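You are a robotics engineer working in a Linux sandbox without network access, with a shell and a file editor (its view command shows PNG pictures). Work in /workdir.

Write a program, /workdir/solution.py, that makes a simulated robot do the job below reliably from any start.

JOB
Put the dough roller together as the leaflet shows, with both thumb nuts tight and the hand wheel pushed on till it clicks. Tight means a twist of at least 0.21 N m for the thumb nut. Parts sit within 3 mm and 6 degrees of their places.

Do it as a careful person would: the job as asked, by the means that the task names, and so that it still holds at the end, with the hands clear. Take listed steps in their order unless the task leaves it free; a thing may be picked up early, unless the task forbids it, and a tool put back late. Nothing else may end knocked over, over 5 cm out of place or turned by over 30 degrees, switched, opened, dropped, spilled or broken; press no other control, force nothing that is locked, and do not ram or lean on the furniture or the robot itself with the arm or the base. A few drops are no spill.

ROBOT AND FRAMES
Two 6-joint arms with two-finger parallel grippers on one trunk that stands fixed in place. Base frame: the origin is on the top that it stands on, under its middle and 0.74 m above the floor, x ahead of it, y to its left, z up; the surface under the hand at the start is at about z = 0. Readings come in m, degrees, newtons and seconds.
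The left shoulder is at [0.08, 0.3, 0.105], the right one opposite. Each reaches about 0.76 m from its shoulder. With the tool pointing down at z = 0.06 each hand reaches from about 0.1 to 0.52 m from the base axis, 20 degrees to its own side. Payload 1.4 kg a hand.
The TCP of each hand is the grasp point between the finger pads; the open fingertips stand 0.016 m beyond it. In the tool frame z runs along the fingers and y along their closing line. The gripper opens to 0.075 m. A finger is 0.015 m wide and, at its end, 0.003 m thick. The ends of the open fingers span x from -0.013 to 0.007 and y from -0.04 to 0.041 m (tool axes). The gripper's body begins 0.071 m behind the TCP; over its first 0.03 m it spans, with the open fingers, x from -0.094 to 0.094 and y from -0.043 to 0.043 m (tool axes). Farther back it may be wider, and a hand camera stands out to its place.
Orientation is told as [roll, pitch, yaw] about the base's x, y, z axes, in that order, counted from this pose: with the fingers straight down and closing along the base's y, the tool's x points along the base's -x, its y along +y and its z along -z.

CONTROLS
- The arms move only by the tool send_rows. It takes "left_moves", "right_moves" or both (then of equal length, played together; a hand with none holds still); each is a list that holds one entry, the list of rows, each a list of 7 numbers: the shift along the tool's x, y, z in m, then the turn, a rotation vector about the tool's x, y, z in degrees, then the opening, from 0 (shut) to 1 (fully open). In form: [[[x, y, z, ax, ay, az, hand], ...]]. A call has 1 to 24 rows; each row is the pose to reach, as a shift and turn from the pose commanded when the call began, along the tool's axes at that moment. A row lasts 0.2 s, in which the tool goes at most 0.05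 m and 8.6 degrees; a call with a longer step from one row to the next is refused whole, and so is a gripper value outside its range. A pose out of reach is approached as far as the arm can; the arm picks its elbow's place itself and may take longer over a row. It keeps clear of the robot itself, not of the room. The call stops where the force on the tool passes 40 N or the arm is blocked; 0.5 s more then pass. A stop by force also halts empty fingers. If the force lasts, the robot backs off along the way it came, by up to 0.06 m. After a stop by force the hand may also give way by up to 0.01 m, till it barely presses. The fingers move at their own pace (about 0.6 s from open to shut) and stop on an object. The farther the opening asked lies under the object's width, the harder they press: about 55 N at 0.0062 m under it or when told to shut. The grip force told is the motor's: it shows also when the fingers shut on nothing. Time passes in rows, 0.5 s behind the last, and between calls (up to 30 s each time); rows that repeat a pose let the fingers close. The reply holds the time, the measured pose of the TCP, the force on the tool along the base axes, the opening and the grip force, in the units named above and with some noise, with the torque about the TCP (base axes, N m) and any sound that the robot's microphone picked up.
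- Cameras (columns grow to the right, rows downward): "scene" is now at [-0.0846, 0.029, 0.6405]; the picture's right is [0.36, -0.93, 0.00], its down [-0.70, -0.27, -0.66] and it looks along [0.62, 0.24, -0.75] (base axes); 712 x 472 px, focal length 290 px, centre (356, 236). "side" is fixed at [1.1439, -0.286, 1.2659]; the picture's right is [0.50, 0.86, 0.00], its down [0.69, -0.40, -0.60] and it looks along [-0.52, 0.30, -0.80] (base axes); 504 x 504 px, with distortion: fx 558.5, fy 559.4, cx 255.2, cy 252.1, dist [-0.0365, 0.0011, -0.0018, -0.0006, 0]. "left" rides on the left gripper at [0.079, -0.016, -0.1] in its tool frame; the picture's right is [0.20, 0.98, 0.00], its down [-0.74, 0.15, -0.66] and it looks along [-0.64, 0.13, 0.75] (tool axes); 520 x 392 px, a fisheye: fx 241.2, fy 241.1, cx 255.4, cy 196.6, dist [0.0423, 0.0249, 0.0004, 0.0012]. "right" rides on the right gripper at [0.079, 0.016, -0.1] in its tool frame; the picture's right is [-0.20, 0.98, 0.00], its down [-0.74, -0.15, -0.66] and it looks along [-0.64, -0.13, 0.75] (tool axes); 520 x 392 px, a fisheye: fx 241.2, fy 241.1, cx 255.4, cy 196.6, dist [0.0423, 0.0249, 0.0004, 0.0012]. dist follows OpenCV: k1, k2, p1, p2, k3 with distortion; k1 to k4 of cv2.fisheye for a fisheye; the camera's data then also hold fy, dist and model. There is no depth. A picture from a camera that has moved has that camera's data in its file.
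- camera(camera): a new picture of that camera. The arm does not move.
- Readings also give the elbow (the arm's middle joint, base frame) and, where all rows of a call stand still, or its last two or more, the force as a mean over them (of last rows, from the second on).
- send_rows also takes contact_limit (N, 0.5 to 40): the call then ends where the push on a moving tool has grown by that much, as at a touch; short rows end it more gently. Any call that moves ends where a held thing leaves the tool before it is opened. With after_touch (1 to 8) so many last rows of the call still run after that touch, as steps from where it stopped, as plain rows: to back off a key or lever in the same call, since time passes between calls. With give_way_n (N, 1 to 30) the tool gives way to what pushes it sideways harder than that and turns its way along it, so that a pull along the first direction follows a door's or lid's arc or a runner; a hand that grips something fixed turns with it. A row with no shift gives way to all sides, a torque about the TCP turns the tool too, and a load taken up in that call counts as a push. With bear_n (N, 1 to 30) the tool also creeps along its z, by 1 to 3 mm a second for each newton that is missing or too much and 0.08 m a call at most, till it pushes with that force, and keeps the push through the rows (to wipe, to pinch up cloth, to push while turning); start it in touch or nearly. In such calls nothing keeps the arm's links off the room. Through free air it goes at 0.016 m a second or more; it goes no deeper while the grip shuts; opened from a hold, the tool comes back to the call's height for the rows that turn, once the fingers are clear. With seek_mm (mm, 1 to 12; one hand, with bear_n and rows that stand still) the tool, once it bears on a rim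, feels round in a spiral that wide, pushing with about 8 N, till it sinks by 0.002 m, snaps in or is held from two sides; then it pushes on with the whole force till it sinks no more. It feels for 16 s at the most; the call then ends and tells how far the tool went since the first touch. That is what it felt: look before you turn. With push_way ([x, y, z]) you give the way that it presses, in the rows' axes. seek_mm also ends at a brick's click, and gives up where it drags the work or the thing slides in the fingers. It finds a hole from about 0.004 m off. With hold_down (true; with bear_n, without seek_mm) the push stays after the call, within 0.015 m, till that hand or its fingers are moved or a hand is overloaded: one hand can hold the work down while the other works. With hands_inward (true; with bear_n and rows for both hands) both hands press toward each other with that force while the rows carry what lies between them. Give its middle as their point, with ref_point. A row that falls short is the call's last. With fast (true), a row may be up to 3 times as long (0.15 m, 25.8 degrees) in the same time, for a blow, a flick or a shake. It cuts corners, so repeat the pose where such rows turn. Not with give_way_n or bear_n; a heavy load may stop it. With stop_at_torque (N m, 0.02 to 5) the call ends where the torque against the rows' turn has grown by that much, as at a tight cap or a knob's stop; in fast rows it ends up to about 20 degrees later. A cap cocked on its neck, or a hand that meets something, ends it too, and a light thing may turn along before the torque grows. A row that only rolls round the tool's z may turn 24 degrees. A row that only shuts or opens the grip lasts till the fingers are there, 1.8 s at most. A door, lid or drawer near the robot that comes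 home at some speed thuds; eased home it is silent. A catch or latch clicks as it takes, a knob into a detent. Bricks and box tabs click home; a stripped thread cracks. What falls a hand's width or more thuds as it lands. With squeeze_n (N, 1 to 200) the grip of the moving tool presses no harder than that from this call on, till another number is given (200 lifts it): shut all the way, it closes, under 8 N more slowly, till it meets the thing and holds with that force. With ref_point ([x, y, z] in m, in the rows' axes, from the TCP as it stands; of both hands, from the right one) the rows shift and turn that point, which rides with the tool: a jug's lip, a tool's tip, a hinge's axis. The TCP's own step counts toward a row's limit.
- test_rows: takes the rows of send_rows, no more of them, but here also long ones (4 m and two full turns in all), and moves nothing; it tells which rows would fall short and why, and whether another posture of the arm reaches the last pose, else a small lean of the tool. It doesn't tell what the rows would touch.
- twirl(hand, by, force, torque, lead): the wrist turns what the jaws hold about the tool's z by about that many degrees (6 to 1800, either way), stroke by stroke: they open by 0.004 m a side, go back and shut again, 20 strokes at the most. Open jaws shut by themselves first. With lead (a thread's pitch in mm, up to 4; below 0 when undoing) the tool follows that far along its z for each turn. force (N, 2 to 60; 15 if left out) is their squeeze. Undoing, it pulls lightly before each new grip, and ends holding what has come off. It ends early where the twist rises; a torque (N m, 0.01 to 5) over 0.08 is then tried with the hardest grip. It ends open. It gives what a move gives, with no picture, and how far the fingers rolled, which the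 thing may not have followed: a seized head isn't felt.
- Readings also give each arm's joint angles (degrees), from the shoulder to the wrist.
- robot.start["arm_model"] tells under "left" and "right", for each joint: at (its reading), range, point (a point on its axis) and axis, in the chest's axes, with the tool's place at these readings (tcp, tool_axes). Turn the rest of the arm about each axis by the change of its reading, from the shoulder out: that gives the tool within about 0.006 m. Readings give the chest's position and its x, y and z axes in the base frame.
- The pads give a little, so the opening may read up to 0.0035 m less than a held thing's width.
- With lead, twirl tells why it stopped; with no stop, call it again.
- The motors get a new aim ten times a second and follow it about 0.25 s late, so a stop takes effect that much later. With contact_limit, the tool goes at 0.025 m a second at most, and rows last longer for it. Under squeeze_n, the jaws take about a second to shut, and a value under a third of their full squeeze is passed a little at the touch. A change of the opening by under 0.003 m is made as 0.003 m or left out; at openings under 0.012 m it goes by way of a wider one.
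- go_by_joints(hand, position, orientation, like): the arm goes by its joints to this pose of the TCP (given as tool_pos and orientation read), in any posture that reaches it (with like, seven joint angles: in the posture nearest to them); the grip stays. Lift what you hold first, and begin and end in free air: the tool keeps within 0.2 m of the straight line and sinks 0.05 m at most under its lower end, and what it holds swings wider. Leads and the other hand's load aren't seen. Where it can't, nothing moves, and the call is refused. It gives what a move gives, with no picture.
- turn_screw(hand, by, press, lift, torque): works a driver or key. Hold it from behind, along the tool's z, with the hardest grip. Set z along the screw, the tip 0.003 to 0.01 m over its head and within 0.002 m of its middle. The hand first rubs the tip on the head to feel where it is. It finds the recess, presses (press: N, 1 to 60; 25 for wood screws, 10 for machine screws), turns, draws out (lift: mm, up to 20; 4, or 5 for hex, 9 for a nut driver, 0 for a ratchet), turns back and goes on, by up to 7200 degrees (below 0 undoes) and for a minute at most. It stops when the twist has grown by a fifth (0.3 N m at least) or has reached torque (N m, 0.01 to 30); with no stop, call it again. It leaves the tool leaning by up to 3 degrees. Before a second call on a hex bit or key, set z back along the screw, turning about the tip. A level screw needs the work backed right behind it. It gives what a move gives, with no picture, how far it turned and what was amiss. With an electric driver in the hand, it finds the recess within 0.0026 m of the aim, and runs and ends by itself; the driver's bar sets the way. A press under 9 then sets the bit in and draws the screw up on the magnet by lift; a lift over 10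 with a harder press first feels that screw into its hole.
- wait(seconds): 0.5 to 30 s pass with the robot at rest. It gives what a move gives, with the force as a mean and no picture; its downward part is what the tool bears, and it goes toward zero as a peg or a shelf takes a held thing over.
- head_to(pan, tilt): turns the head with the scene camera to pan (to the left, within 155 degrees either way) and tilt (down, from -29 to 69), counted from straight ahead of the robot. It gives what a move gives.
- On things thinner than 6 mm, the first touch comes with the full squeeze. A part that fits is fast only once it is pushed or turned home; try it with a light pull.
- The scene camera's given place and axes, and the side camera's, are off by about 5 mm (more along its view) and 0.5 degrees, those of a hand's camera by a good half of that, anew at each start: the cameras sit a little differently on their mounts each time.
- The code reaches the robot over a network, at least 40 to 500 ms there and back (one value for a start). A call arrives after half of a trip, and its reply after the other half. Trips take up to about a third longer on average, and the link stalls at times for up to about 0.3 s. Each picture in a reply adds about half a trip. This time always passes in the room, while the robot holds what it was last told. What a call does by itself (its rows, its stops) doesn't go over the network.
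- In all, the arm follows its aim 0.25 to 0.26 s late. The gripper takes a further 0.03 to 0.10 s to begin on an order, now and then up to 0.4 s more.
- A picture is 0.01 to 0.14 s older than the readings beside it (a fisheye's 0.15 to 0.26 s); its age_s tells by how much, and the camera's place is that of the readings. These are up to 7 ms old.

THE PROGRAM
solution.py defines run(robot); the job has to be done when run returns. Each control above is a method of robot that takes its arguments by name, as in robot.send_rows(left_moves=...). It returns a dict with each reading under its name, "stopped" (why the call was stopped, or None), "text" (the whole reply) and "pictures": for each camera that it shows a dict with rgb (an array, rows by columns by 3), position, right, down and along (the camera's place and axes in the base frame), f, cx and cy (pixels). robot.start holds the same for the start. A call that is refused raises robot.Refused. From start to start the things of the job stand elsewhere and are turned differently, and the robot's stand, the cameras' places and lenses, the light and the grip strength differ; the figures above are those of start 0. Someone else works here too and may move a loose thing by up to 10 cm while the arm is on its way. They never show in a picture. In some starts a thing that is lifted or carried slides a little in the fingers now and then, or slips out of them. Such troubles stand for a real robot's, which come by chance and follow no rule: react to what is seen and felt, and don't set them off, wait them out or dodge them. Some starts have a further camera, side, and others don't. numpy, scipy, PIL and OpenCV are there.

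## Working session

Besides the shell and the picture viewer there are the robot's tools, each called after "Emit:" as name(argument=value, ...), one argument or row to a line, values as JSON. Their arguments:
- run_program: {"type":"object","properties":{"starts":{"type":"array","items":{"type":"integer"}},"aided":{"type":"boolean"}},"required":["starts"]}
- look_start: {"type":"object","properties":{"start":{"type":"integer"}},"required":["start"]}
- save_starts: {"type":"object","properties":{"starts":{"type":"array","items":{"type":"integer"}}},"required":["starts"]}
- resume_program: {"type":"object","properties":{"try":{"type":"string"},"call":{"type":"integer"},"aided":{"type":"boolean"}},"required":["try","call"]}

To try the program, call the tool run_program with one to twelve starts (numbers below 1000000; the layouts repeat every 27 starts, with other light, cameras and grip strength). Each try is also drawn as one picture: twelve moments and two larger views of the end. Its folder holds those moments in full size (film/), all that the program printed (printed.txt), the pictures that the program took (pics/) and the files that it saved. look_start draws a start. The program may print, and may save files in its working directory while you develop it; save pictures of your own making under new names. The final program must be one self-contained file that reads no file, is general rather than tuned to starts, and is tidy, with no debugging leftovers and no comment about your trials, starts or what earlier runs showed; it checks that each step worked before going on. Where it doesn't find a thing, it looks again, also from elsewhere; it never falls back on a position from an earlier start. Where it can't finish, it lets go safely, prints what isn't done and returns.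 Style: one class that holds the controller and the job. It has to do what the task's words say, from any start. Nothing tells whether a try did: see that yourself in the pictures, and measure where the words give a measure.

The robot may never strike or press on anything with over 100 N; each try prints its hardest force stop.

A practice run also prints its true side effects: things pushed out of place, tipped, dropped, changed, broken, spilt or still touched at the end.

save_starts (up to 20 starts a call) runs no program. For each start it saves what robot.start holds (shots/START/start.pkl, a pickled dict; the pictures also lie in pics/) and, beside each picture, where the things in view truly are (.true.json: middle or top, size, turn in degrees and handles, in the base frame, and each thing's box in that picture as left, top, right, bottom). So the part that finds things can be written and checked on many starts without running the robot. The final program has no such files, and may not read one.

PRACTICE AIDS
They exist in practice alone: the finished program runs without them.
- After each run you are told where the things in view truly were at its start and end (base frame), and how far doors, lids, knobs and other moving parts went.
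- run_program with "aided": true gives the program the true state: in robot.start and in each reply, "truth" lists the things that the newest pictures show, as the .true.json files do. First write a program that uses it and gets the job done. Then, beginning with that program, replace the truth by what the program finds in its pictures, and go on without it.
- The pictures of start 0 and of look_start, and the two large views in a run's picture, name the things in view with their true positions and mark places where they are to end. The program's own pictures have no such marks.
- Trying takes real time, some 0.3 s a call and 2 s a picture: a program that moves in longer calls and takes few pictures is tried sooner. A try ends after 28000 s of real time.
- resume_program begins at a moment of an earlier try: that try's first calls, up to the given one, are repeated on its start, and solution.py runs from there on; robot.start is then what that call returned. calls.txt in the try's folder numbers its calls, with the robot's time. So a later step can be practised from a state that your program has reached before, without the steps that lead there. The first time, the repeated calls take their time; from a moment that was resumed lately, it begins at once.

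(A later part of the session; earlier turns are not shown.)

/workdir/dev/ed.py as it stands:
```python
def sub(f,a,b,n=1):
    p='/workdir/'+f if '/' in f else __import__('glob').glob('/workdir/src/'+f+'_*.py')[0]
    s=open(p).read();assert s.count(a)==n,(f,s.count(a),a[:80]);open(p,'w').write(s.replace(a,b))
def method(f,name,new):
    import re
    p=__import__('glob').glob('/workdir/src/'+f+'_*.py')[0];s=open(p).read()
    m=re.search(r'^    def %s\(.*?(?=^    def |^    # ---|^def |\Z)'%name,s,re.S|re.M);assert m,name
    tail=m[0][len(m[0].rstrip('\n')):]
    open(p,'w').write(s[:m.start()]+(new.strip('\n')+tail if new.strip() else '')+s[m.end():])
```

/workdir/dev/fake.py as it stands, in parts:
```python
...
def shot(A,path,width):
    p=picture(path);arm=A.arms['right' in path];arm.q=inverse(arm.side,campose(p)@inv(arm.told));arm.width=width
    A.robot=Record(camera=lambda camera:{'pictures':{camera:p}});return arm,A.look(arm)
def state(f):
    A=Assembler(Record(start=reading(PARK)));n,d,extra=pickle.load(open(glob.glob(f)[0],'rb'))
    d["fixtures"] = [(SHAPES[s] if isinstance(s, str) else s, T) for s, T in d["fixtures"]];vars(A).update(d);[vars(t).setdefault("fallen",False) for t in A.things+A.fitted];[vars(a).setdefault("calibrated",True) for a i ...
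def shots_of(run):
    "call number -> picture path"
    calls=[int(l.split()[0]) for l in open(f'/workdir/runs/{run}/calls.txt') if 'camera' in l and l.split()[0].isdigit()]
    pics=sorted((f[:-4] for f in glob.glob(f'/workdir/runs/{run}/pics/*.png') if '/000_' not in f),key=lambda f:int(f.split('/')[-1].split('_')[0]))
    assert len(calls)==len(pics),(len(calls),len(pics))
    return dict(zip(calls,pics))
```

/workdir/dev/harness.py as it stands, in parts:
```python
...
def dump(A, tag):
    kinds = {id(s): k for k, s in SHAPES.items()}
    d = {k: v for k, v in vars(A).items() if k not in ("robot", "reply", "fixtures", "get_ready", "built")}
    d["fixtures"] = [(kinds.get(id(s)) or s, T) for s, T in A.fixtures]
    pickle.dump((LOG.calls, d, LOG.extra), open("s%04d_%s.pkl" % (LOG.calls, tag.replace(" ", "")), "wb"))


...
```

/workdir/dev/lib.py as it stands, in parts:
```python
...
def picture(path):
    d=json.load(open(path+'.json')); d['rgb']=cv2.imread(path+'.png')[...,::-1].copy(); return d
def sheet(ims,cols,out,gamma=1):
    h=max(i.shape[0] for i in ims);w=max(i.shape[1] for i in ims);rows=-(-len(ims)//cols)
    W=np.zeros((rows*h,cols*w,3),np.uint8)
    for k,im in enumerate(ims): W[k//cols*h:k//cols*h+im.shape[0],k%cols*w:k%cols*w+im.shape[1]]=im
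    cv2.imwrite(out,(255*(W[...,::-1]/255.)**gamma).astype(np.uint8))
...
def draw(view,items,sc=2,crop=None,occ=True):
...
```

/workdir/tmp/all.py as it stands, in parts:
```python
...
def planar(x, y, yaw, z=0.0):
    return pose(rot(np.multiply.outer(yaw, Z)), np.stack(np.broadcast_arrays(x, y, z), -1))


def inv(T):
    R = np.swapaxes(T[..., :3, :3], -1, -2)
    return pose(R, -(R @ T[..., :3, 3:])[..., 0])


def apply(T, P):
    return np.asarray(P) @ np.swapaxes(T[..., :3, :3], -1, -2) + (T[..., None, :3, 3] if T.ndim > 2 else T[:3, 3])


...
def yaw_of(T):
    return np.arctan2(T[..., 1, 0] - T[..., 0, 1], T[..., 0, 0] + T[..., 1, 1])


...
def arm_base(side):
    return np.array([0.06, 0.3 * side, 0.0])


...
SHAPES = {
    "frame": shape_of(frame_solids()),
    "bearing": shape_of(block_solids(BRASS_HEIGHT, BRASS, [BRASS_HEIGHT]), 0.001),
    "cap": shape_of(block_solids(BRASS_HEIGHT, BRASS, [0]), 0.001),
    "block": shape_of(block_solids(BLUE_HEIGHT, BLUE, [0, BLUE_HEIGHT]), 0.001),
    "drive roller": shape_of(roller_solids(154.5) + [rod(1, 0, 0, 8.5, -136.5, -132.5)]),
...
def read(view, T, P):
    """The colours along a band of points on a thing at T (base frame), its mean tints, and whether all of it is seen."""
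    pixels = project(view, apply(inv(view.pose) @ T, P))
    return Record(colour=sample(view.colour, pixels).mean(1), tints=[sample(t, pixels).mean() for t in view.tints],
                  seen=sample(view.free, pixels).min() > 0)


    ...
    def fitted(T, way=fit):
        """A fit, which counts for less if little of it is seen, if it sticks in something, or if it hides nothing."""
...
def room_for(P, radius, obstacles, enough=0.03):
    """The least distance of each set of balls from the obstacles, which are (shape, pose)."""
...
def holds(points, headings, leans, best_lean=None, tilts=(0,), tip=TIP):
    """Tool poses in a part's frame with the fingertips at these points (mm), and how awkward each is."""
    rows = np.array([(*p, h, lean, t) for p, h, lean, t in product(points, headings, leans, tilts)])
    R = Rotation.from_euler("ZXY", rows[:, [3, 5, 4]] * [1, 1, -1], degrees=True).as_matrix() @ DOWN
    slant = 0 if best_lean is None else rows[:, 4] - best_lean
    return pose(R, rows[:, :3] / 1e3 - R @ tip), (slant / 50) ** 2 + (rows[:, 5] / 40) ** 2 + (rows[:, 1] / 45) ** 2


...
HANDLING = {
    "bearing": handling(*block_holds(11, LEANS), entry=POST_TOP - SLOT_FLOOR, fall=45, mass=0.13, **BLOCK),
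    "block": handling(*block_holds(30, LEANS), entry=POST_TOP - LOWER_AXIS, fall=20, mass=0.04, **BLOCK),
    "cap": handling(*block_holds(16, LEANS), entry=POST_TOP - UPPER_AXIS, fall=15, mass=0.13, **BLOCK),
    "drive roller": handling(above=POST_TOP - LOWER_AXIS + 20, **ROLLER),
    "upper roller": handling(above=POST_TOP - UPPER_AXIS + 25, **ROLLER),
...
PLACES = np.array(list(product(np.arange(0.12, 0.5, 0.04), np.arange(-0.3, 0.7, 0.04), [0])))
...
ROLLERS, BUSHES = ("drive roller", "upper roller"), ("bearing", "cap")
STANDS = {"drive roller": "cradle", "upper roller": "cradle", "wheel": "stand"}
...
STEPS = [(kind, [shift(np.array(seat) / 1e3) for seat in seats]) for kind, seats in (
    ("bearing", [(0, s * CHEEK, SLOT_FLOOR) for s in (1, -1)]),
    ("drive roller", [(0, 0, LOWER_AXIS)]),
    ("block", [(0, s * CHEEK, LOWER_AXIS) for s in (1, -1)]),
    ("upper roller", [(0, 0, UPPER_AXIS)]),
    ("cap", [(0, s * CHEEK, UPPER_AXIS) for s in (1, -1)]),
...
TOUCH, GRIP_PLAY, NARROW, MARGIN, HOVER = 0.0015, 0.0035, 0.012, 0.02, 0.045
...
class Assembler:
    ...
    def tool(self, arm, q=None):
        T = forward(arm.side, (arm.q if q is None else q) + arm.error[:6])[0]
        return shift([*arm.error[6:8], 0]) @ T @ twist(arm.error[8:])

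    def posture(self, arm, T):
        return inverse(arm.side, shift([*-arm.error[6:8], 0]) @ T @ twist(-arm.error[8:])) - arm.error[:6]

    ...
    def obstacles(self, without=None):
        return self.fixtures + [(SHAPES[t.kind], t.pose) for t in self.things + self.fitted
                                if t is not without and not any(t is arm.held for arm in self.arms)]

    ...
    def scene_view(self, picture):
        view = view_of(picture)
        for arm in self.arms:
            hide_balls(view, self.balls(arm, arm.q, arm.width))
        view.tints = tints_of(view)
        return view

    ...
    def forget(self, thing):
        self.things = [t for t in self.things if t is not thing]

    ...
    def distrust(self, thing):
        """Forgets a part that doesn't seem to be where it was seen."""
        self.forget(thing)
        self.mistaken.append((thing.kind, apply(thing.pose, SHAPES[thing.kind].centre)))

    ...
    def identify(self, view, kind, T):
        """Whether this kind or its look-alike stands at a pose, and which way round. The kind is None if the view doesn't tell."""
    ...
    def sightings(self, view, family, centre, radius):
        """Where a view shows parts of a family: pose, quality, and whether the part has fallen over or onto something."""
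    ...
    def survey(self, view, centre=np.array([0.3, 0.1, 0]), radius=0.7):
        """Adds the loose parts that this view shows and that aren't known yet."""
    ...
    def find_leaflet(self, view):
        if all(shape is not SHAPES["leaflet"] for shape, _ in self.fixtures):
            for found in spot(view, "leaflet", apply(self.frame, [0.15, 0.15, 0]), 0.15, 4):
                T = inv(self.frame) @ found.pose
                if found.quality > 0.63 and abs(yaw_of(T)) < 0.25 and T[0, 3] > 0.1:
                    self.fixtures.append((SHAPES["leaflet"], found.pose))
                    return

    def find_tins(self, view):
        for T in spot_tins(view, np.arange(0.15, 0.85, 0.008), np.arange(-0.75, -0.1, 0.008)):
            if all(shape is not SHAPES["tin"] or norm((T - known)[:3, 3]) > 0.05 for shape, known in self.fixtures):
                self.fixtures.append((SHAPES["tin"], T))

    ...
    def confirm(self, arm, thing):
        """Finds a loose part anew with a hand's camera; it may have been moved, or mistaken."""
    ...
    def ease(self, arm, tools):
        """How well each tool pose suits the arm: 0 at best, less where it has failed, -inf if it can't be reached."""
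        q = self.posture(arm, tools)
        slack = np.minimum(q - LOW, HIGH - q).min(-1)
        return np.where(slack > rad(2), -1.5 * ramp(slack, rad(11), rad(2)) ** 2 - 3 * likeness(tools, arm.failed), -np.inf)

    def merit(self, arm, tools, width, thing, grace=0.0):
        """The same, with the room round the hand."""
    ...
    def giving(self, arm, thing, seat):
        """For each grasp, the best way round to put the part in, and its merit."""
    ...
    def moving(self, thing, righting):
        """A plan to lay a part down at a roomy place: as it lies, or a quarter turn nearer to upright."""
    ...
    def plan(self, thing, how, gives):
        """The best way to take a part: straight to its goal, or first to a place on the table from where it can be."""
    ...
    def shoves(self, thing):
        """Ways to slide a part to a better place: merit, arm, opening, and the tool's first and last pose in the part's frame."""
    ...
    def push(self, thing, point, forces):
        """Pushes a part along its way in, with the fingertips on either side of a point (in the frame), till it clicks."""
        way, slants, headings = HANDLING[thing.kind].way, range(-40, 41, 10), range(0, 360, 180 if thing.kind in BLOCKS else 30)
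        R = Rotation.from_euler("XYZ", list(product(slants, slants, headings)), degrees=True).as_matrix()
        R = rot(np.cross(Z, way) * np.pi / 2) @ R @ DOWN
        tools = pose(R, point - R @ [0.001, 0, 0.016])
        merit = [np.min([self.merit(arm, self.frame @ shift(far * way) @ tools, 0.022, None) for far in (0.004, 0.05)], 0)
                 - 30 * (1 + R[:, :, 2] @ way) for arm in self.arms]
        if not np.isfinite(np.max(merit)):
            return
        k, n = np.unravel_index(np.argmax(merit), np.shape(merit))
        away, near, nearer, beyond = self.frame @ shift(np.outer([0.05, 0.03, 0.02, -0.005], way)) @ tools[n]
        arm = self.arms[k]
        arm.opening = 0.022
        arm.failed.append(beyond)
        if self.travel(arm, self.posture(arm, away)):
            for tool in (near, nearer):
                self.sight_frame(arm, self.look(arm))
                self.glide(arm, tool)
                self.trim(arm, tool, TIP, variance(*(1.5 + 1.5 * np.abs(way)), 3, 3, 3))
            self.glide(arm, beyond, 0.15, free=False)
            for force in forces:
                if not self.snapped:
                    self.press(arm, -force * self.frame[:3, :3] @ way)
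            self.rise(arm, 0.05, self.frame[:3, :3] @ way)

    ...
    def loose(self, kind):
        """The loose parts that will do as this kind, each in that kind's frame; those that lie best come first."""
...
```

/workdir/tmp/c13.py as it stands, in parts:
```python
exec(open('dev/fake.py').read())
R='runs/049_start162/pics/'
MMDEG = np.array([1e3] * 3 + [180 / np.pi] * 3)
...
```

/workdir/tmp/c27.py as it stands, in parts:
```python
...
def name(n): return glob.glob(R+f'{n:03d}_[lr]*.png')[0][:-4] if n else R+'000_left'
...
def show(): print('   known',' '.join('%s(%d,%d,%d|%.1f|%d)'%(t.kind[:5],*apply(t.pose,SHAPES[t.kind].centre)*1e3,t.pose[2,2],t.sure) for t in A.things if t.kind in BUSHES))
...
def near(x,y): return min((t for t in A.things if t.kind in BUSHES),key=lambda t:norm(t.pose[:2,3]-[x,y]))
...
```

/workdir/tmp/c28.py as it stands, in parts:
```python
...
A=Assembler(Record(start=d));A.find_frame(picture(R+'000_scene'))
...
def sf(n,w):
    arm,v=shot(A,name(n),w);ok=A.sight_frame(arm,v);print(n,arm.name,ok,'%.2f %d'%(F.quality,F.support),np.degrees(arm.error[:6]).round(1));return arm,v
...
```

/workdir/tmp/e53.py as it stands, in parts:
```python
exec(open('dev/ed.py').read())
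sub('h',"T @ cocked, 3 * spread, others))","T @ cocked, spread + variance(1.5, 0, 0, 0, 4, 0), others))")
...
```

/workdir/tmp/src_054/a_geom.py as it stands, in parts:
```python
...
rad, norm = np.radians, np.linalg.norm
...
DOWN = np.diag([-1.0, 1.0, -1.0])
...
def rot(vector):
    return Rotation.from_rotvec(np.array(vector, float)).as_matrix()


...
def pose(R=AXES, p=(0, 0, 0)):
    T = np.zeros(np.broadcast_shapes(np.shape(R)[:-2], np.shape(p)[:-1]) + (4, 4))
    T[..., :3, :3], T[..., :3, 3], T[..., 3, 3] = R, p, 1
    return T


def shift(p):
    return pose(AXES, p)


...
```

View /workdir/tmp/m.jpg

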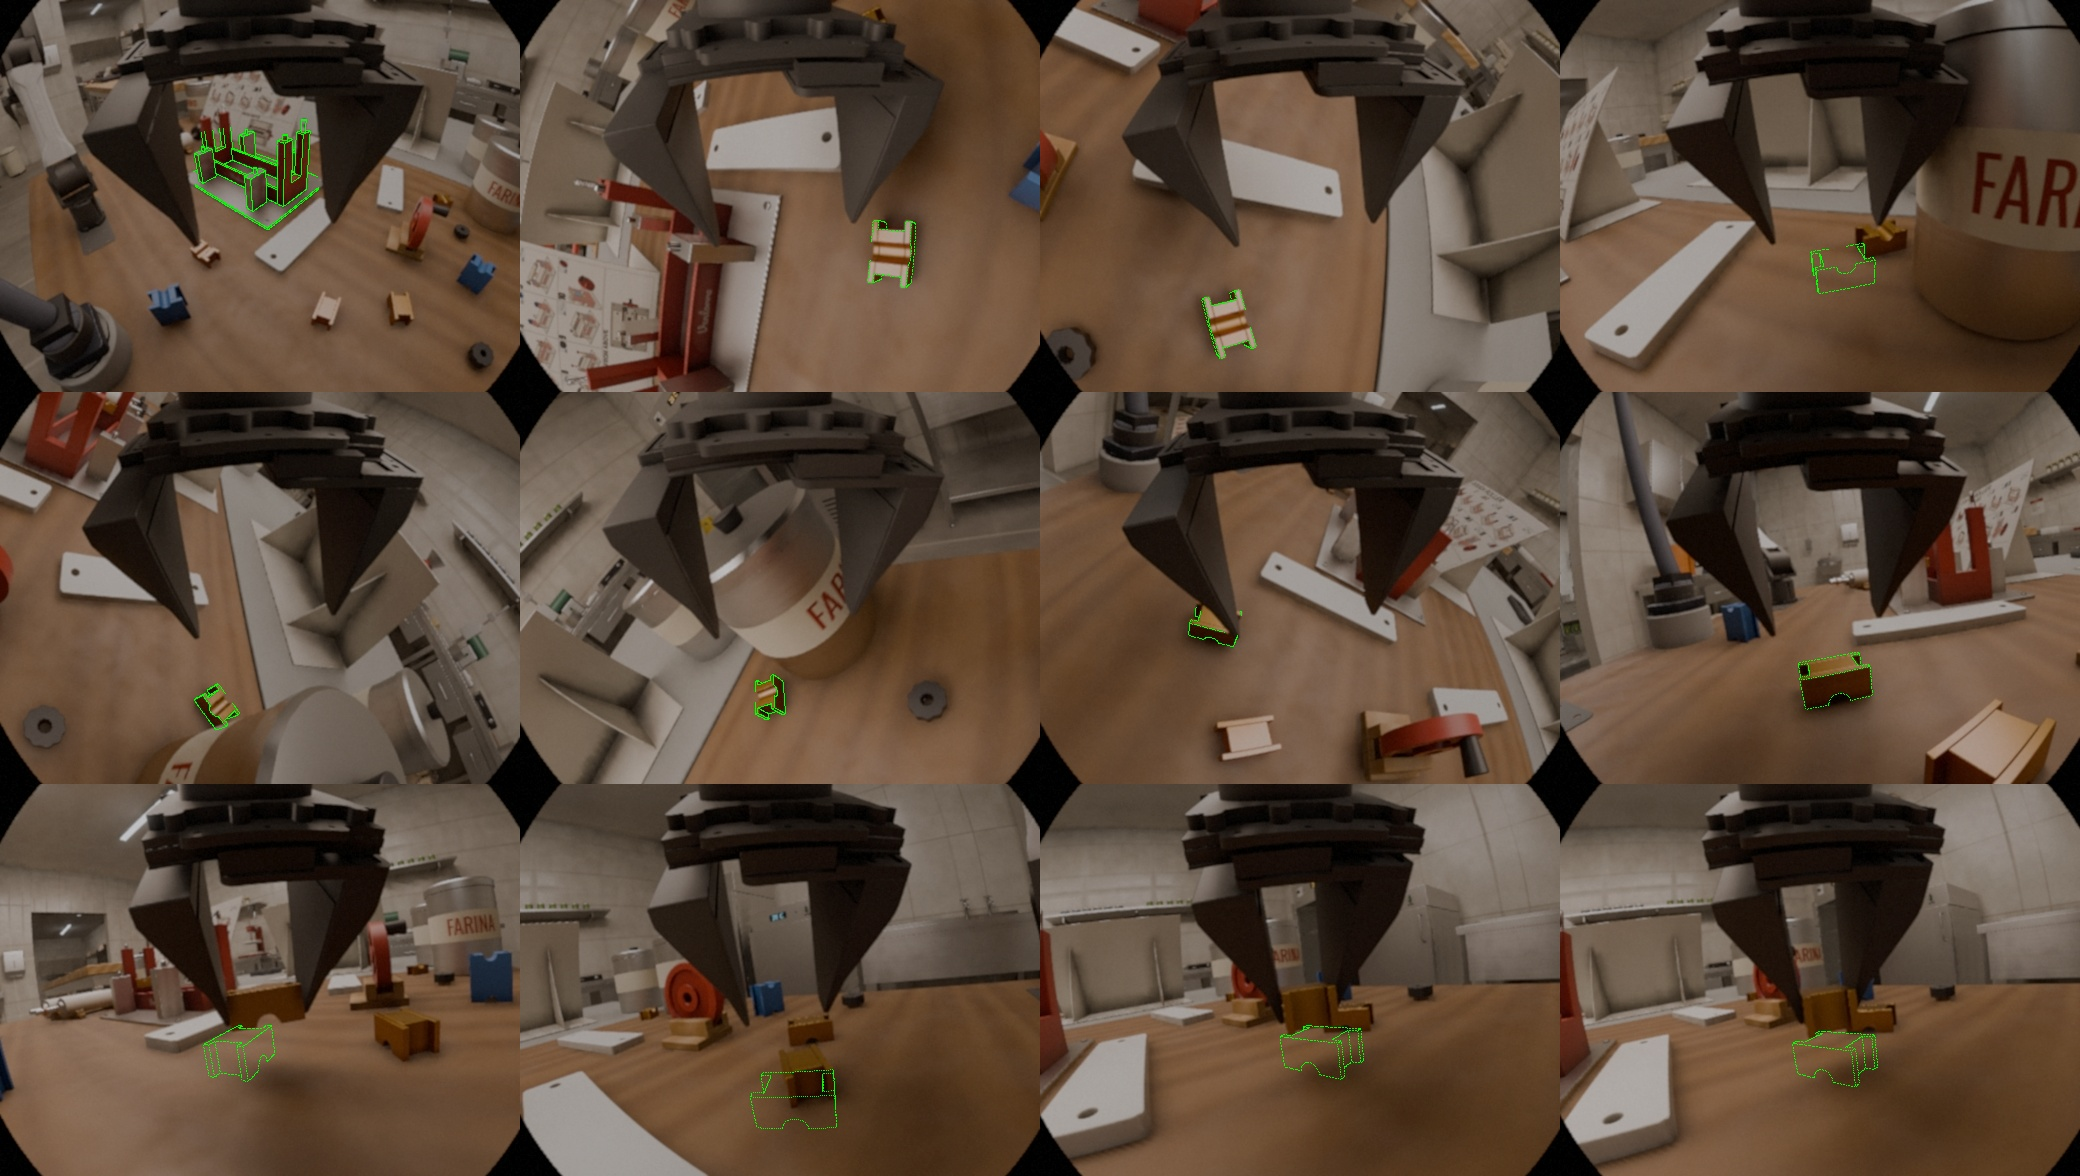

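```bash
cd /workdir; ls -d runs/*_start{19,46,73,100,127,154} 2>/dev/null | while read r; do echo $r $(tail -3 $r/printed.txt | cut -c1-70 | tr '\n' '|') $(ls $r | grep push); done; ls runs/054_start181/pics | grep png | head -12 | tr '\n' ' '
sed -e 's/162/181/g' -e 's/049_start/054_start/' -e '/^sf(0,.075)/,$d' tmp/c13.py > tmp/c28.py; cat >> tmp/c28.py <<'EOF'
sf(0,.075);sf(9,.075)
A.arms[0].q=rad([145,45,25,80,0,0]);A.arms[1].q=rad([-130,20,62,80,0,0])
for p in sorted(glob.glob(R+'0[123]?_scene.png')):
    v=A.scene_view(picture(p[:-4]));A.find_leaflet(v);A.find_tins(v);A.survey(v)
for t in A.things:
    if t.kind in STANDS: A.fixtures.append((SHAPES[STANDS[t.kind]],t.pose));print(t.kind,t.pose[:3,3])
A.things=[]
for kind,seats in STEPS:
    for s in seats: A.fitted.append(Record(kind=kind,pose=A.frame@s,fallen=True))
kinds = {id(s): k for k, s in SHAPES.items()}
d = {k: v for k, v in vars(A).items() if k not in ("robot", "reply", "fixtures", "built")}
d["fixtures"] = [(kinds.get(id(s)) or s, T) for s, T in A.fixtures];print([(s,T[:2,3]) for s,T in d['fixtures']])
pickle.dump((869,d,None),open('tmp/s181.pkl','wb'))
way=-Y;point=STEPS[-1][1][0][:3,3]-.009*Y;slants=range(-70,71,10);self=A
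E=np.array(list(product(slants, slants, range(0,360,30))))
R = rot(np.cross(Z, way) * np.pi / 2) @ Rotation.from_euler("XYZ", E, degrees=True).as_matrix() @ DOWN
tools = pose(R, point - R @ [0.001, 0, 0.016])
for arm in A.arms:
    ms=np.array([self.merit(arm, self.frame @ shift(far * way) @ tools, 0.022, None) for far in (0.004,0.03, 0.05)]);es=np.array([self.ease(arm, self.frame @ shift(far * way) @ tools) for far in (0.004,.03, 0.05)])
    for lim in (30,40,50,60,70):
        ok=np.abs(E[:,:2]).max(1)<=lim;m=np.where(ok,ms.min(0)-30*(1+R[:,:,2]@way),-np.inf);print(arm.name,lim,np.isfinite(es[:,ok]).sum(1),np.isfinite(ms[:,ok]).sum(1),np.isfinite(m).sum(),E[m.argmax()],m.max(),ms[:,m.argmax()],np.degrees(A.posture(arm,A.frame@tools[m.argmax()])).round())
EOF
python3 tmp/c28.py; sed -n 90,155p src/a_geom.py | grep -n "LOW\|HIGH"
```

```text
runs/008_start19
runs/025_start19 Stopped: the bearing couldn't be put in. Not done: bearing, bearing, d|
runs/027_start19 34 STOPPED send_rows stopped in row 20 (left hand): the force on the| 73 STOPPED send_rows stopped in row 6 (left hand): the held thing le|Stopped: the bearing can't be reached. Not done: bearing, drive roller|
runs/028_start19 85 HUNT bearing [ 6. 144.78 2.5 ]| 95 HUNT bearing [-48.88 173.66 0.12]|
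runs/029_start19
runs/032_start73 901 PUSH wheel [ 0. -156. 70.]| 925 PUSH wheel [ 0. -156. 70.]| 944 TEXT send_rows heard: snap| s0870_push.pkl
runs/037_start100 1061 HUNT wheel [ 190.14 -118.93 52. ]|1104 PUSH wheel [ 0. -156. 70.]|1118 TEXT send_rows heard: snap| s1104_push.pkl
runs/045_start154 800 tighten 0.55| 877 PUSH wheel [ 0. -156. 70.]| 896 TEXT send_rows heard: snap| s0877_push.pkl
000_left.png 000_right.png 000_scene.png 000_side.png 009_right.png 016_scene.png 019_scene.png 023_left.png 026_left.png 032_left.png 041_left.png 051_left.png 0 left True 0.71 878 [ 1.1 -0.9  0.3 -1.5 -1.2 -2.5]
9 right True 0.81 727 [-0.2  0.7  0.3  1.  -3.   1.2]
wheel [ 0.1971 -0.1181  0.052 ]
upper roller [0.5912 0.3701 0.034 ]
drive roller [0.5583 0.2973 0.034 ]
[('frame', array([0.4033, 0.104 ])), ('mast', array([0., 0.])), ('leaflet', array([0.6696, 0.1628])), ('tin', array([ 0.23  , -0.4382])), ('tin', array([ 0.4133, -0.5866])), ('stand', array([ 0.1971, -0.1181])), ('cradle', array([0.5912, 0.3701])), ('cradle', array([0.5583, 0.2973]))]
left 30 [35 23 18] [3 8 3] 0 [-70 -70   0] -inf [   -inf -3.3801 -0.0822] [-66.  -4. 152. -34.  28.  14.]
left 40 [88 75 67] [ 7 31 16] 0 [-70 -70   0] -inf [   -inf -3.3801 -0.0822] [-66.  -4. 152. -34.  28.  14.]
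left 50 [167 150 142] [ 7 67 46] 0 [-70 -70   0] -inf [   -inf -3.3801 -0.0822] [-66.  -4. 152. -34.  28.  14.]
left 60 [260 244 236] [  7 125 102] 0 [-70 -70   0] -inf [   -inf -3.3801 -0.0822] [-66.  -4. 152. -34.  28.  14.]
left 70 [368 352 343] [  8 178 172] 0 [-70 -70   0] -inf [   -inf -3.3801 -0.0822] [-66.  -4. 152. -34.  28.  14.]
right 30 [162 145 125] [ 24 120 108] 9 [-10 -10 180] -3.8946685408060064 [-2.9901 -0.4474 -1.3813] [ 74.  14. 163. -77. -34. -85.]
right 40 [286 267 246] [ 29 211 204] 12 [-10 -10 180] -3.8946685408060064 [-2.9901 -0.4474 -1.3813] [ 74.  14. 163. -77. -34. -85.]
right 50 [446 430 402] [ 29 313 320] 12 [-10 -10 180] -3.8946685408060064 [-2.9901 -0.4474 -1.3813] [ 74.  14. 163. -77. -34. -85.]
right 60 [628 607 578] [ 29 425 455] 12 [-10 -10 180] -3.8946685408060064 [-2.9901 -0.4474 -1.3813] [ 74.  14. 163. -77. -34. -85.]
right 70 [774 753 725] [ 29 479 565] 12 [-10 -10 180] -3.8946685408060064 [-2.9901 -0.4474 -1.3813] [ 74.  14. 163. -77. -34. -85.]
16:LOW, HIGH = rad([-148, -88, 23, -88, -88, -118]), rad([148, 118, 175, 88, 88, 118])
61:    bend = np.arccos(np.clip(cos, -1, np.cos(LOW[2] - CRANK)))
```

```bash
cd /workdir; python3 - <<'EOF'
exec(open('dev/ed.py').read())
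sub('h','''        merit = [np.min([self.merit(arm, self.frame @ shift(far * way) @ tools, 0.022, None) for far in (0.004, 0.05)], 0)
                 - 30 * (1 + R[:, :, 2] @ way) for arm in self.arms]
''','''        ends = (self.frame @ shift(np.outer([0.004, 0.05], way)))[:, None] @ tools
        merit = [np.maximum(self.merit(arm, ends, 0.022, None), self.merit(arm, ends, 0.022, thing) - 6).min(0)
                 - 30 * (1 + R[:, :, 2] @ way) for arm in self.arms]
''')
EOF
sed -e '/^import copy/,$d' tmp/c27.py > tmp/c29.py; cat >> tmp/c29.py <<'EOF'
def cf(n,w,t):
    arm,v=shot(A,name(n),w);ok=A.confirm(arm,t);print(n,arm.name,'confirm',ok,'%.2f %d'%(F.quality,F.support));show();return v
on_table = [T[:2, 3] for shape, T in A.obstacles() if shape is not SHAPES["tin"]]+[arm_base(arm.side)[:2] for arm in A.arms]
A.places = PLACES[Delaunay(on_table).find_simplex(PLACES[:, :2]) >= 0]
cf(22,.075,near(.207,.047));cf(26,.075,near(.648,-.198))
A.forget(near(.207,.047));A.fitted.append(Record(kind='bearing',pose=A.frame@STEPS[0][1][0],fallen=True))
t=near(.648,-.198);A.forget(t);arm,v=sf(74,.075);A.survey(v,t.pose[:3,3],.25);show()
def save(n):
    kinds = {id(s): k for k, s in SHAPES.items()}
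    d = {k: v for k, v in vars(A).items() if k not in ("robot", "reply", "fixtures", "built")}
    d["fixtures"] = [(kinds.get(id(s)) or s, T) for s, T in A.fixtures];print([(s,T[:2,3]) for s,T in d['fixtures']])
    pickle.dump((n,d,None),open(f'tmp/s171_{n}.pkl','wb'))
save(74)
t=near(.7,-.2);print(np.degrees(yaw_of(t.pose)),[(x.kind,(x.pose[:2,3]*1e3).round()) for x in A.things])
seat=STEPS[0][1][1];gives=[A.giving(a,t,seat) for a in A.arms];p=A.plan(t,HANDLING['bearing'],gives);print('plan',p.merit,p.reach,[round(s[0],1) for s in A.shoves(t)])
A.forget(t);A.loose('bearing')
cf(123,.075,near(.26,-.14));save(123)
for k in range(5):
    plans=[A.moving(t,True) for t in A.loose('bearing')];p=max(plans,key=lambda p:p.merit)
    print([(round(q.merit,1),q.goal[2,:3].round()) for q in plans],p.arm.name,p.goal[:2,3]);p.thing.pose=p.goal
    if p.goal[2,2]>.8: break
print({k:v.split('/')[-1] for k,v in shots_of('054_start171').items() if k<120})
EOF
python3 tmp/c29.py
```

```text
[ 1.6841  3.3063 -2.5151  0.073   0.0064 -0.0953]
[-5.0535 -1.267   1.4712  0.0417 -0.1532 -0.1435]
0 left True 0.88 1339 [ 0.2 -0.1 -0.1 -1.   0.3  0.7]
9 right True 0.66 579 [-0.5  0.4 -0.3  2.4 -1.5 -0.3]
[2.7985 1.3148] [-0.2621 -0.1155 -0.2556  0.0314  0.0754 -0.0043]
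   known beari(207,47,9|1.0|0) cap(263,-140,9|1.0|0) beari(648,-198,9|1.0|0) cap(326,-213,9|1.0|0)
22 right confirm True 0.95 158
   known beari(207,47,10|1.0|1) cap(263,-140,9|1.0|0) beari(648,-198,9|1.0|0) cap(326,-213,9|1.0|0)
26 right confirm True 0.76 130
   known beari(207,47,10|1.0|1) cap(263,-140,9|1.0|0) beari(642,-203,9|1.0|1) cap(326,-213,9|1.0|0)
74 right True 0.81 66 [ 0.5  0.4  0.1  2.  -1.8  0.7]
   known cap(263,-140,9|1.0|0) cap(326,-213,9|1.0|0)
[('frame', array([0.4137, 0.1785])), ('mast', array([0., 0.])), ('tin', array([ 0.6999, -0.3139])), ('leaflet', array([0.5355, 0.4143]))]
35.58637474650084 [('wheel', array([ 461., -177.])), ('plate', array([362., -21.])), ('plate', array([616., -78.])), ('block', array([ 453., -298.])), ('block', array([121.,  -7.])), ('cap', array([ 263., -140.])), ('cap', array([ 327., -214.])), ('nut', array([ 333., -337.])), ('nut', array([ 562., -257.])), ('drive roller', array([317., 432.])), ('upper roller', array([288., 507.])), ('bridge', array([330., 638.]))]
plan -1.890824767314209 0.0 [np.float64(1.6), np.float64(1.9), np.float64(0.9), np.float64(1.2), np.float64(0.9), np.float64(1.5), np.float64(-0.1), np.float64(0.5), np.float64(0.5), np.float64(1.1), np.float64(0.6), np.float64(1.1)]
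123 right confirm True 0.92 72
   known beari(259,-138,10|-1.0|0)
[('frame', array([0.4137, 0.1785])), ('mast', array([0., 0.])), ('tin', array([ 0.6999, -0.3139])), ('leaflet', array([0.5355, 0.4143]))]
[(np.float64(-3.7), array([ 0., -1.,  0.]))] right [ 0.3271 -0.1871]
[(np.float64(-1.4), array([0., 0., 1.]))] right [ 0.28 -0.18]
{7: '009_right', 12: '016_scene', 14: '018_scene', 17: '022_right', 20: '026_right', 25: '034_left', 31: '042_left', 33: '044_left', 37: '049_left', 41: '054_left', 43: '057_left', 45: '059_left', 50: '065_left', 55: '072_right', 57: '074_right', 59: '077_right', 61: '079_right', 64: '083_right', 67: '087_right', 70: '091_right', 73: '095_right', 75: '097_right', 78: '101_right', 80: '103_right', 82: '105_right', 84: '108_right', 86: '111_right', 88: '113_right', 93: '119_scene', 96: '123_right', 98: '125_right', 105: '133_right', 112: '141_right', 118: '148_right'}
```

```bash
cd /workdir; sed -e '/^t=near(.648,-.198);A.forget/,$d' tmp/c29.py > tmp/c30.py; cat >> tmp/c30.py <<'EOF'
def save(n):
    kinds = {id(s): k for k, s in SHAPES.items()}
    d = {k: v for k, v in vars(A).items() if k not in ("robot", "reply", "fixtures", "built")}
    d["fixtures"] = [(kinds.get(id(s)) or s, T) for s, T in A.fixtures]
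    pickle.dump((n,d,None),open(f'tmp/s171_{n}.pkl','wb'))
t=near(.648,-.198);A.distrust(t);c=t.pose[:3,3]*[1,1,0];ims=[];save(55)
for n in (74,77,79,83,87,91,95,97,101,103,105,108,111,113):
    arm,v=sf(n,.075);ss=A.sightings(v,BUSHES,c,.25);print('   tool',(A.tool(arm)[:3,3]*1e3).round(),A.tool(arm)[:3,2].round(2))
    for T,q,fallen in ss: print('      sighting q %.2f'%q,fallen,(apply(T,SHAPES['bearing'].centre)*1e3).round(),round(np.degrees(yaw_of(T))),A.identify(v,'bearing',T)[0],room_for(apply(T,SHAPES['bearing'].P),0.,A.obstacles()))
    im=draw(v,[(SHAPES['bearing'],inv(v.pose)@T) for T,q,f in ss],1);cv2.putText(im,str(n),(5,20),0,.7,(0,255,0),2);ims.append(cv2.resize(im,None,fx=.75,fy=.75))
sheet(ims,5,'tmp/m.jpg')
EOF
python3 tmp/c30.py | tail -n +11
```

```text
74 right True 0.81 66 [ 0.5  0.4  0.1  2.  -1.8  0.7]
   tool [ 644. -207.  174.] [ 0.68  0.   -0.74]
77 right True 0.86 114 [ 0.5  0.2  0.3  2.  -1.6  0.8]
   tool [ 594. -211.  143.] [ 0.48  0.16 -0.86]
      sighting q 0.78 False [ 722. -210.    9.] 128 bearing 0.017660723342800416
79 right False 0.00 0 [ 0.5  0.2  0.3  2.  -1.6  0.8]
   tool [ 707. -160.  115.] [ 0.74  0.04 -0.67]
      sighting q 0.94 False [ 720. -211.   10.] -51 bearing 0.017012029502515694
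83 right False 0.00 0 [ 0.5  0.2  0.3  2.  -1.6  0.8]
   tool [ 589. -207.  141.] [ 0.42 -0.12 -0.9 ]
      sighting q 0.77 False [ 721. -211.    9.] -50 bearing 0.01742973964124092
87 right False 0.00 0 [ 0.5  0.2  0.3  2.  -1.6  0.8]
   tool [ 667. -207.   88.] [ 0.52 -0.1  -0.85]
91 right False 0.00 0 [ 0.5  0.2  0.3  2.  -1.6  0.8]
   tool [ 610. -249.  146.] [ 0.55  0.18 -0.81]
      sighting q 0.78 False [ 723. -210.    7.] -50 bearing 0.01927126847431114
95 right False 0.32 12 [ 0.5  0.2  0.3  2.  -1.6  0.8]
   tool [ 711. -205.  122.] [ 0.75 -0.03 -0.66]
      sighting q 0.85 False [ 725. -212.   10.] -51 bearing 0.017074893910524913
97 right False 0.00 0 [ 0.5  0.2  0.3  2.  -1.6  0.8]
   tool [ 588. -179.  106.] [ 0.54 -0.33 -0.78]
      sighting q 0.79 False [ 723. -213.    8.] -51 bearing 0.01606188018270889
101 right False 0.00 0 [ 0.5  0.2  0.3  2.  -1.6  0.8]
   tool [ 661. -158.  233.] [ 0.71  0.26 -0.66]
      sighting q 0.77 False [ 722. -210.    8.] -50 bearing 0.01868316874506104
103 right False 0.00 0 [ 0.5  0.2  0.3  2.  -1.6  0.8]
   tool [ 554. -169.  178.] [ 0.57  0.5  -0.65]
      sighting q 0.71 False [ 722. -212.    8.] -50 bearing 0.016623415202181482
105 right False 0.22 30 [ 0.5  0.2  0.3  2.  -1.6  0.8]
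   tool [ 601. -174.  192.] [ 0.54  0.41 -0.73]
      sighting q 0.73 False [ 725. -211.    7.] -51 bearing 0.01829352827338203
108 right False 0.00 0 [ 0.5  0.2  0.3  2.  -1.6  0.8]
   tool [ 609. -131.  232.] [ 0.84 -0.1  -0.53]
111 right True 0.71 332 [ 0.5  0.5 -0.2  2.2 -1.5  0.8]
   tool [ 312. -149.   90.] [ 0.41  0.61 -0.67]
113 right True 0.93 131 [ 0.4  0.5 -0.2  2.3 -1.5  0.8]
   tool [ 377. -218.   92.] [ 0.21  0.37 -0.91]
```

View /workdir/tmp/m.jpg

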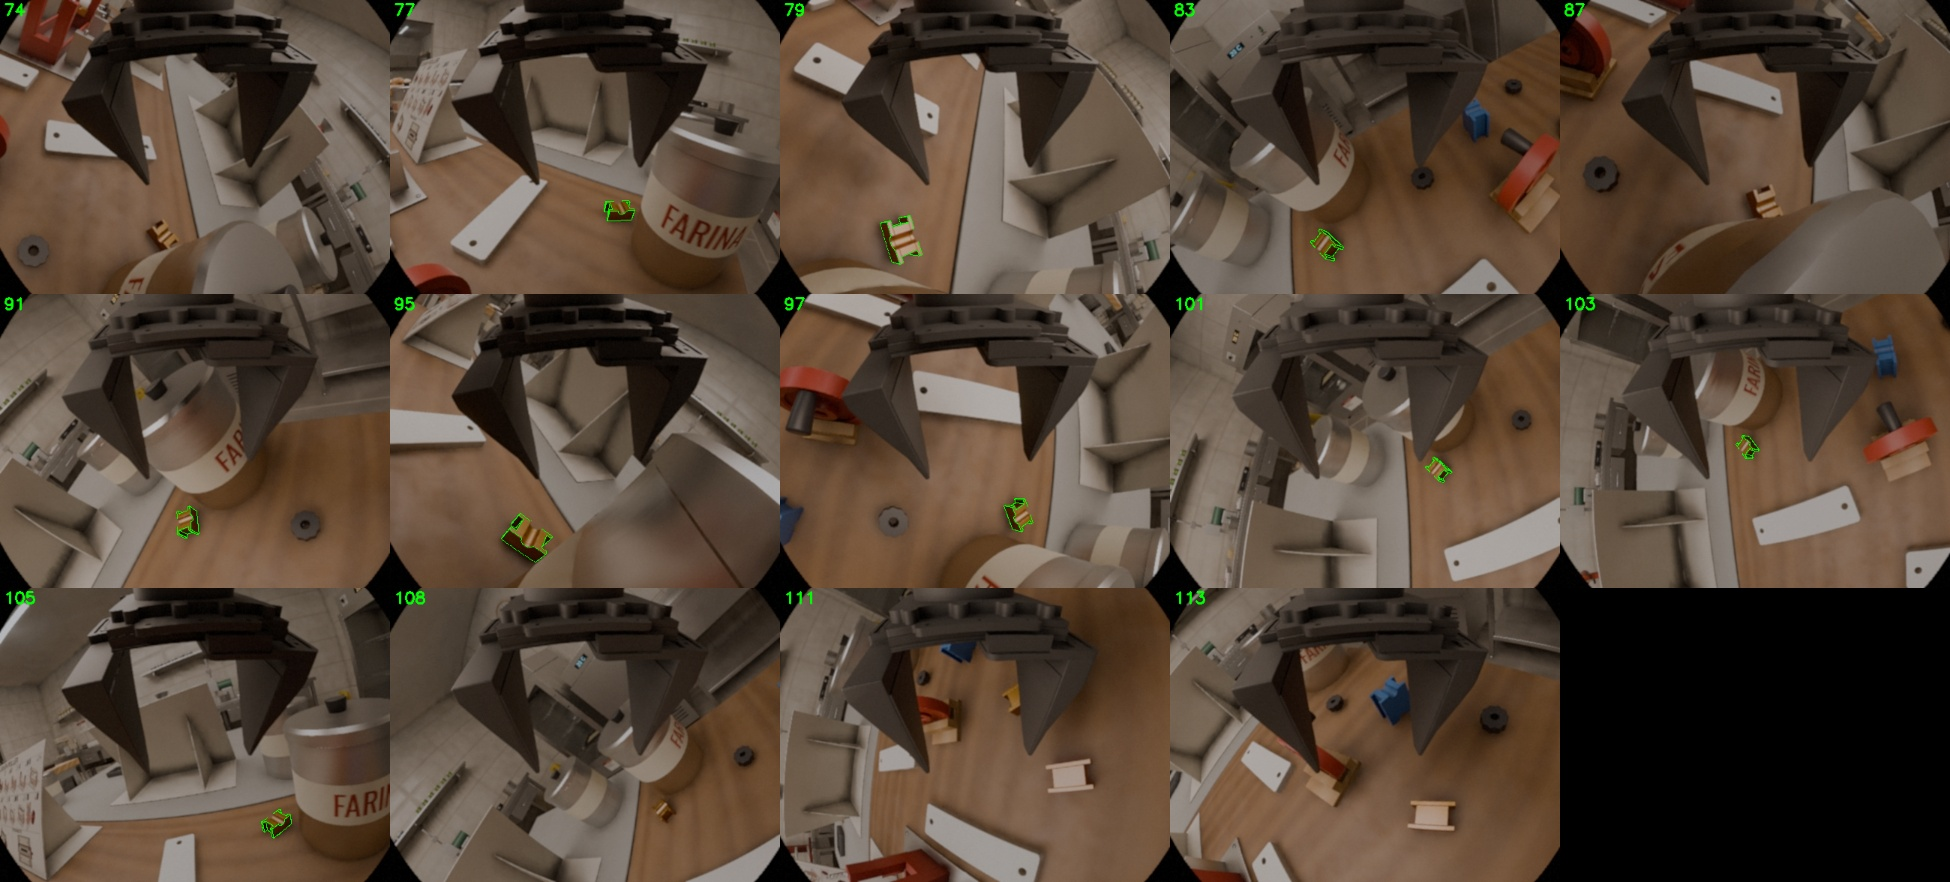

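```bash
cd /workdir; cat > tmp/c31.py <<'EOF'
exec(open('dev/fake.py').read())
A,_=state('tmp/s171_55.pkl');seat=STEPS[0][1][1];arm=A.arms[1]
t=Record(kind='bearing',pose=planar(.722,-.211,rad(-51)),fallen=False,home=None,sure=True);A.things.append(t)
gives=[A.giving(a,t,seat) for a in A.arms];p=A.plan(t,HANDLING['bearing'],gives);print('plan',p.merit,p.reach,[round(s[0],1) for s in A.shoves(t)])
H,L,Tl=range(0,360,10),range(20,71,10),(0,15,-15,30,-30)
G=holds([(0,0,10)],H,L,0,Tl)[0];E=np.array(list(product(H,L,Tl)))
m=A.merit(arm,np.array([shift(HOVER*Z),np.eye(4),shift([-.06,.02,0])])[:,None]@t.pose@G,.06,t).min(0)
for k in np.argsort(-m)[:8]: print(E[k],m[k])
print(np.isfinite(m).sum())
A.forget(t);A.loose('bearing');rng=np.random.default_rng(0)
_plan=A.plan
def plan(thing,how,gives):
    print('    gives',[(s[0][:2,3].round(2),int(np.isfinite(m).sum()),m.max().round(1)) for s,m in gives]);return _plan(thing,how,gives)
A.plan=plan
for k in range(7):
    plans=[A.moving(t,True) for t in A.loose('bearing')];p=max(plans,key=lambda p:p.merit)
    print([(float(round(q.merit,1)),q.goal[2,:3].round()) for q in plans],p.arm.name,p.goal[:2,3],np.degrees(yaw_of(p.goal)).round());p.thing.pose=shift(rng.normal(size=3)*[.004,.004,0])@p.goal
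    if p.goal[2,2]>.8: break
EOF
python3 tmp/c31.py
```

```text
plan -inf -inf [np.float64(-inf), np.float64(-inf), np.float64(-inf), np.float64(-inf), np.float64(-inf), np.float64(-inf), np.float64(-inf), np.float64(-inf)]
[ 0 20  0] -inf
[ 0 20 15] -inf
[  0  20 -15] -inf
[ 0 20 30] -inf
[  0  20 -30] -inf
[ 0 30  0] -inf
[ 0 30 15] -inf
[  0  30 -15] -inf
0
    gives [(array([0.2 , 0.11]), 116, np.float64(-0.0)), (array([ 0.2 , -0.13]), 136, np.float64(-0.0))]
    gives [(array([0.2 , 0.11]), 116, np.float64(-0.0)), (array([ 0.36, -0.21]), 136, np.float64(-0.0))]
[(-2.1, array([ 0., -1.,  0.])), (-1.3, array([1., 0., 0.]))] right [ 0.36 -0.21] 90.0
    gives [(array([0.2, 0.1]), 60, np.float64(-0.0)), (array([ 0.36, -0.22]), 60, np.float64(-0.0))]
[(-1.3, array([0., 0., 1.]))] right [ 0.36 -0.22] 90.0
```

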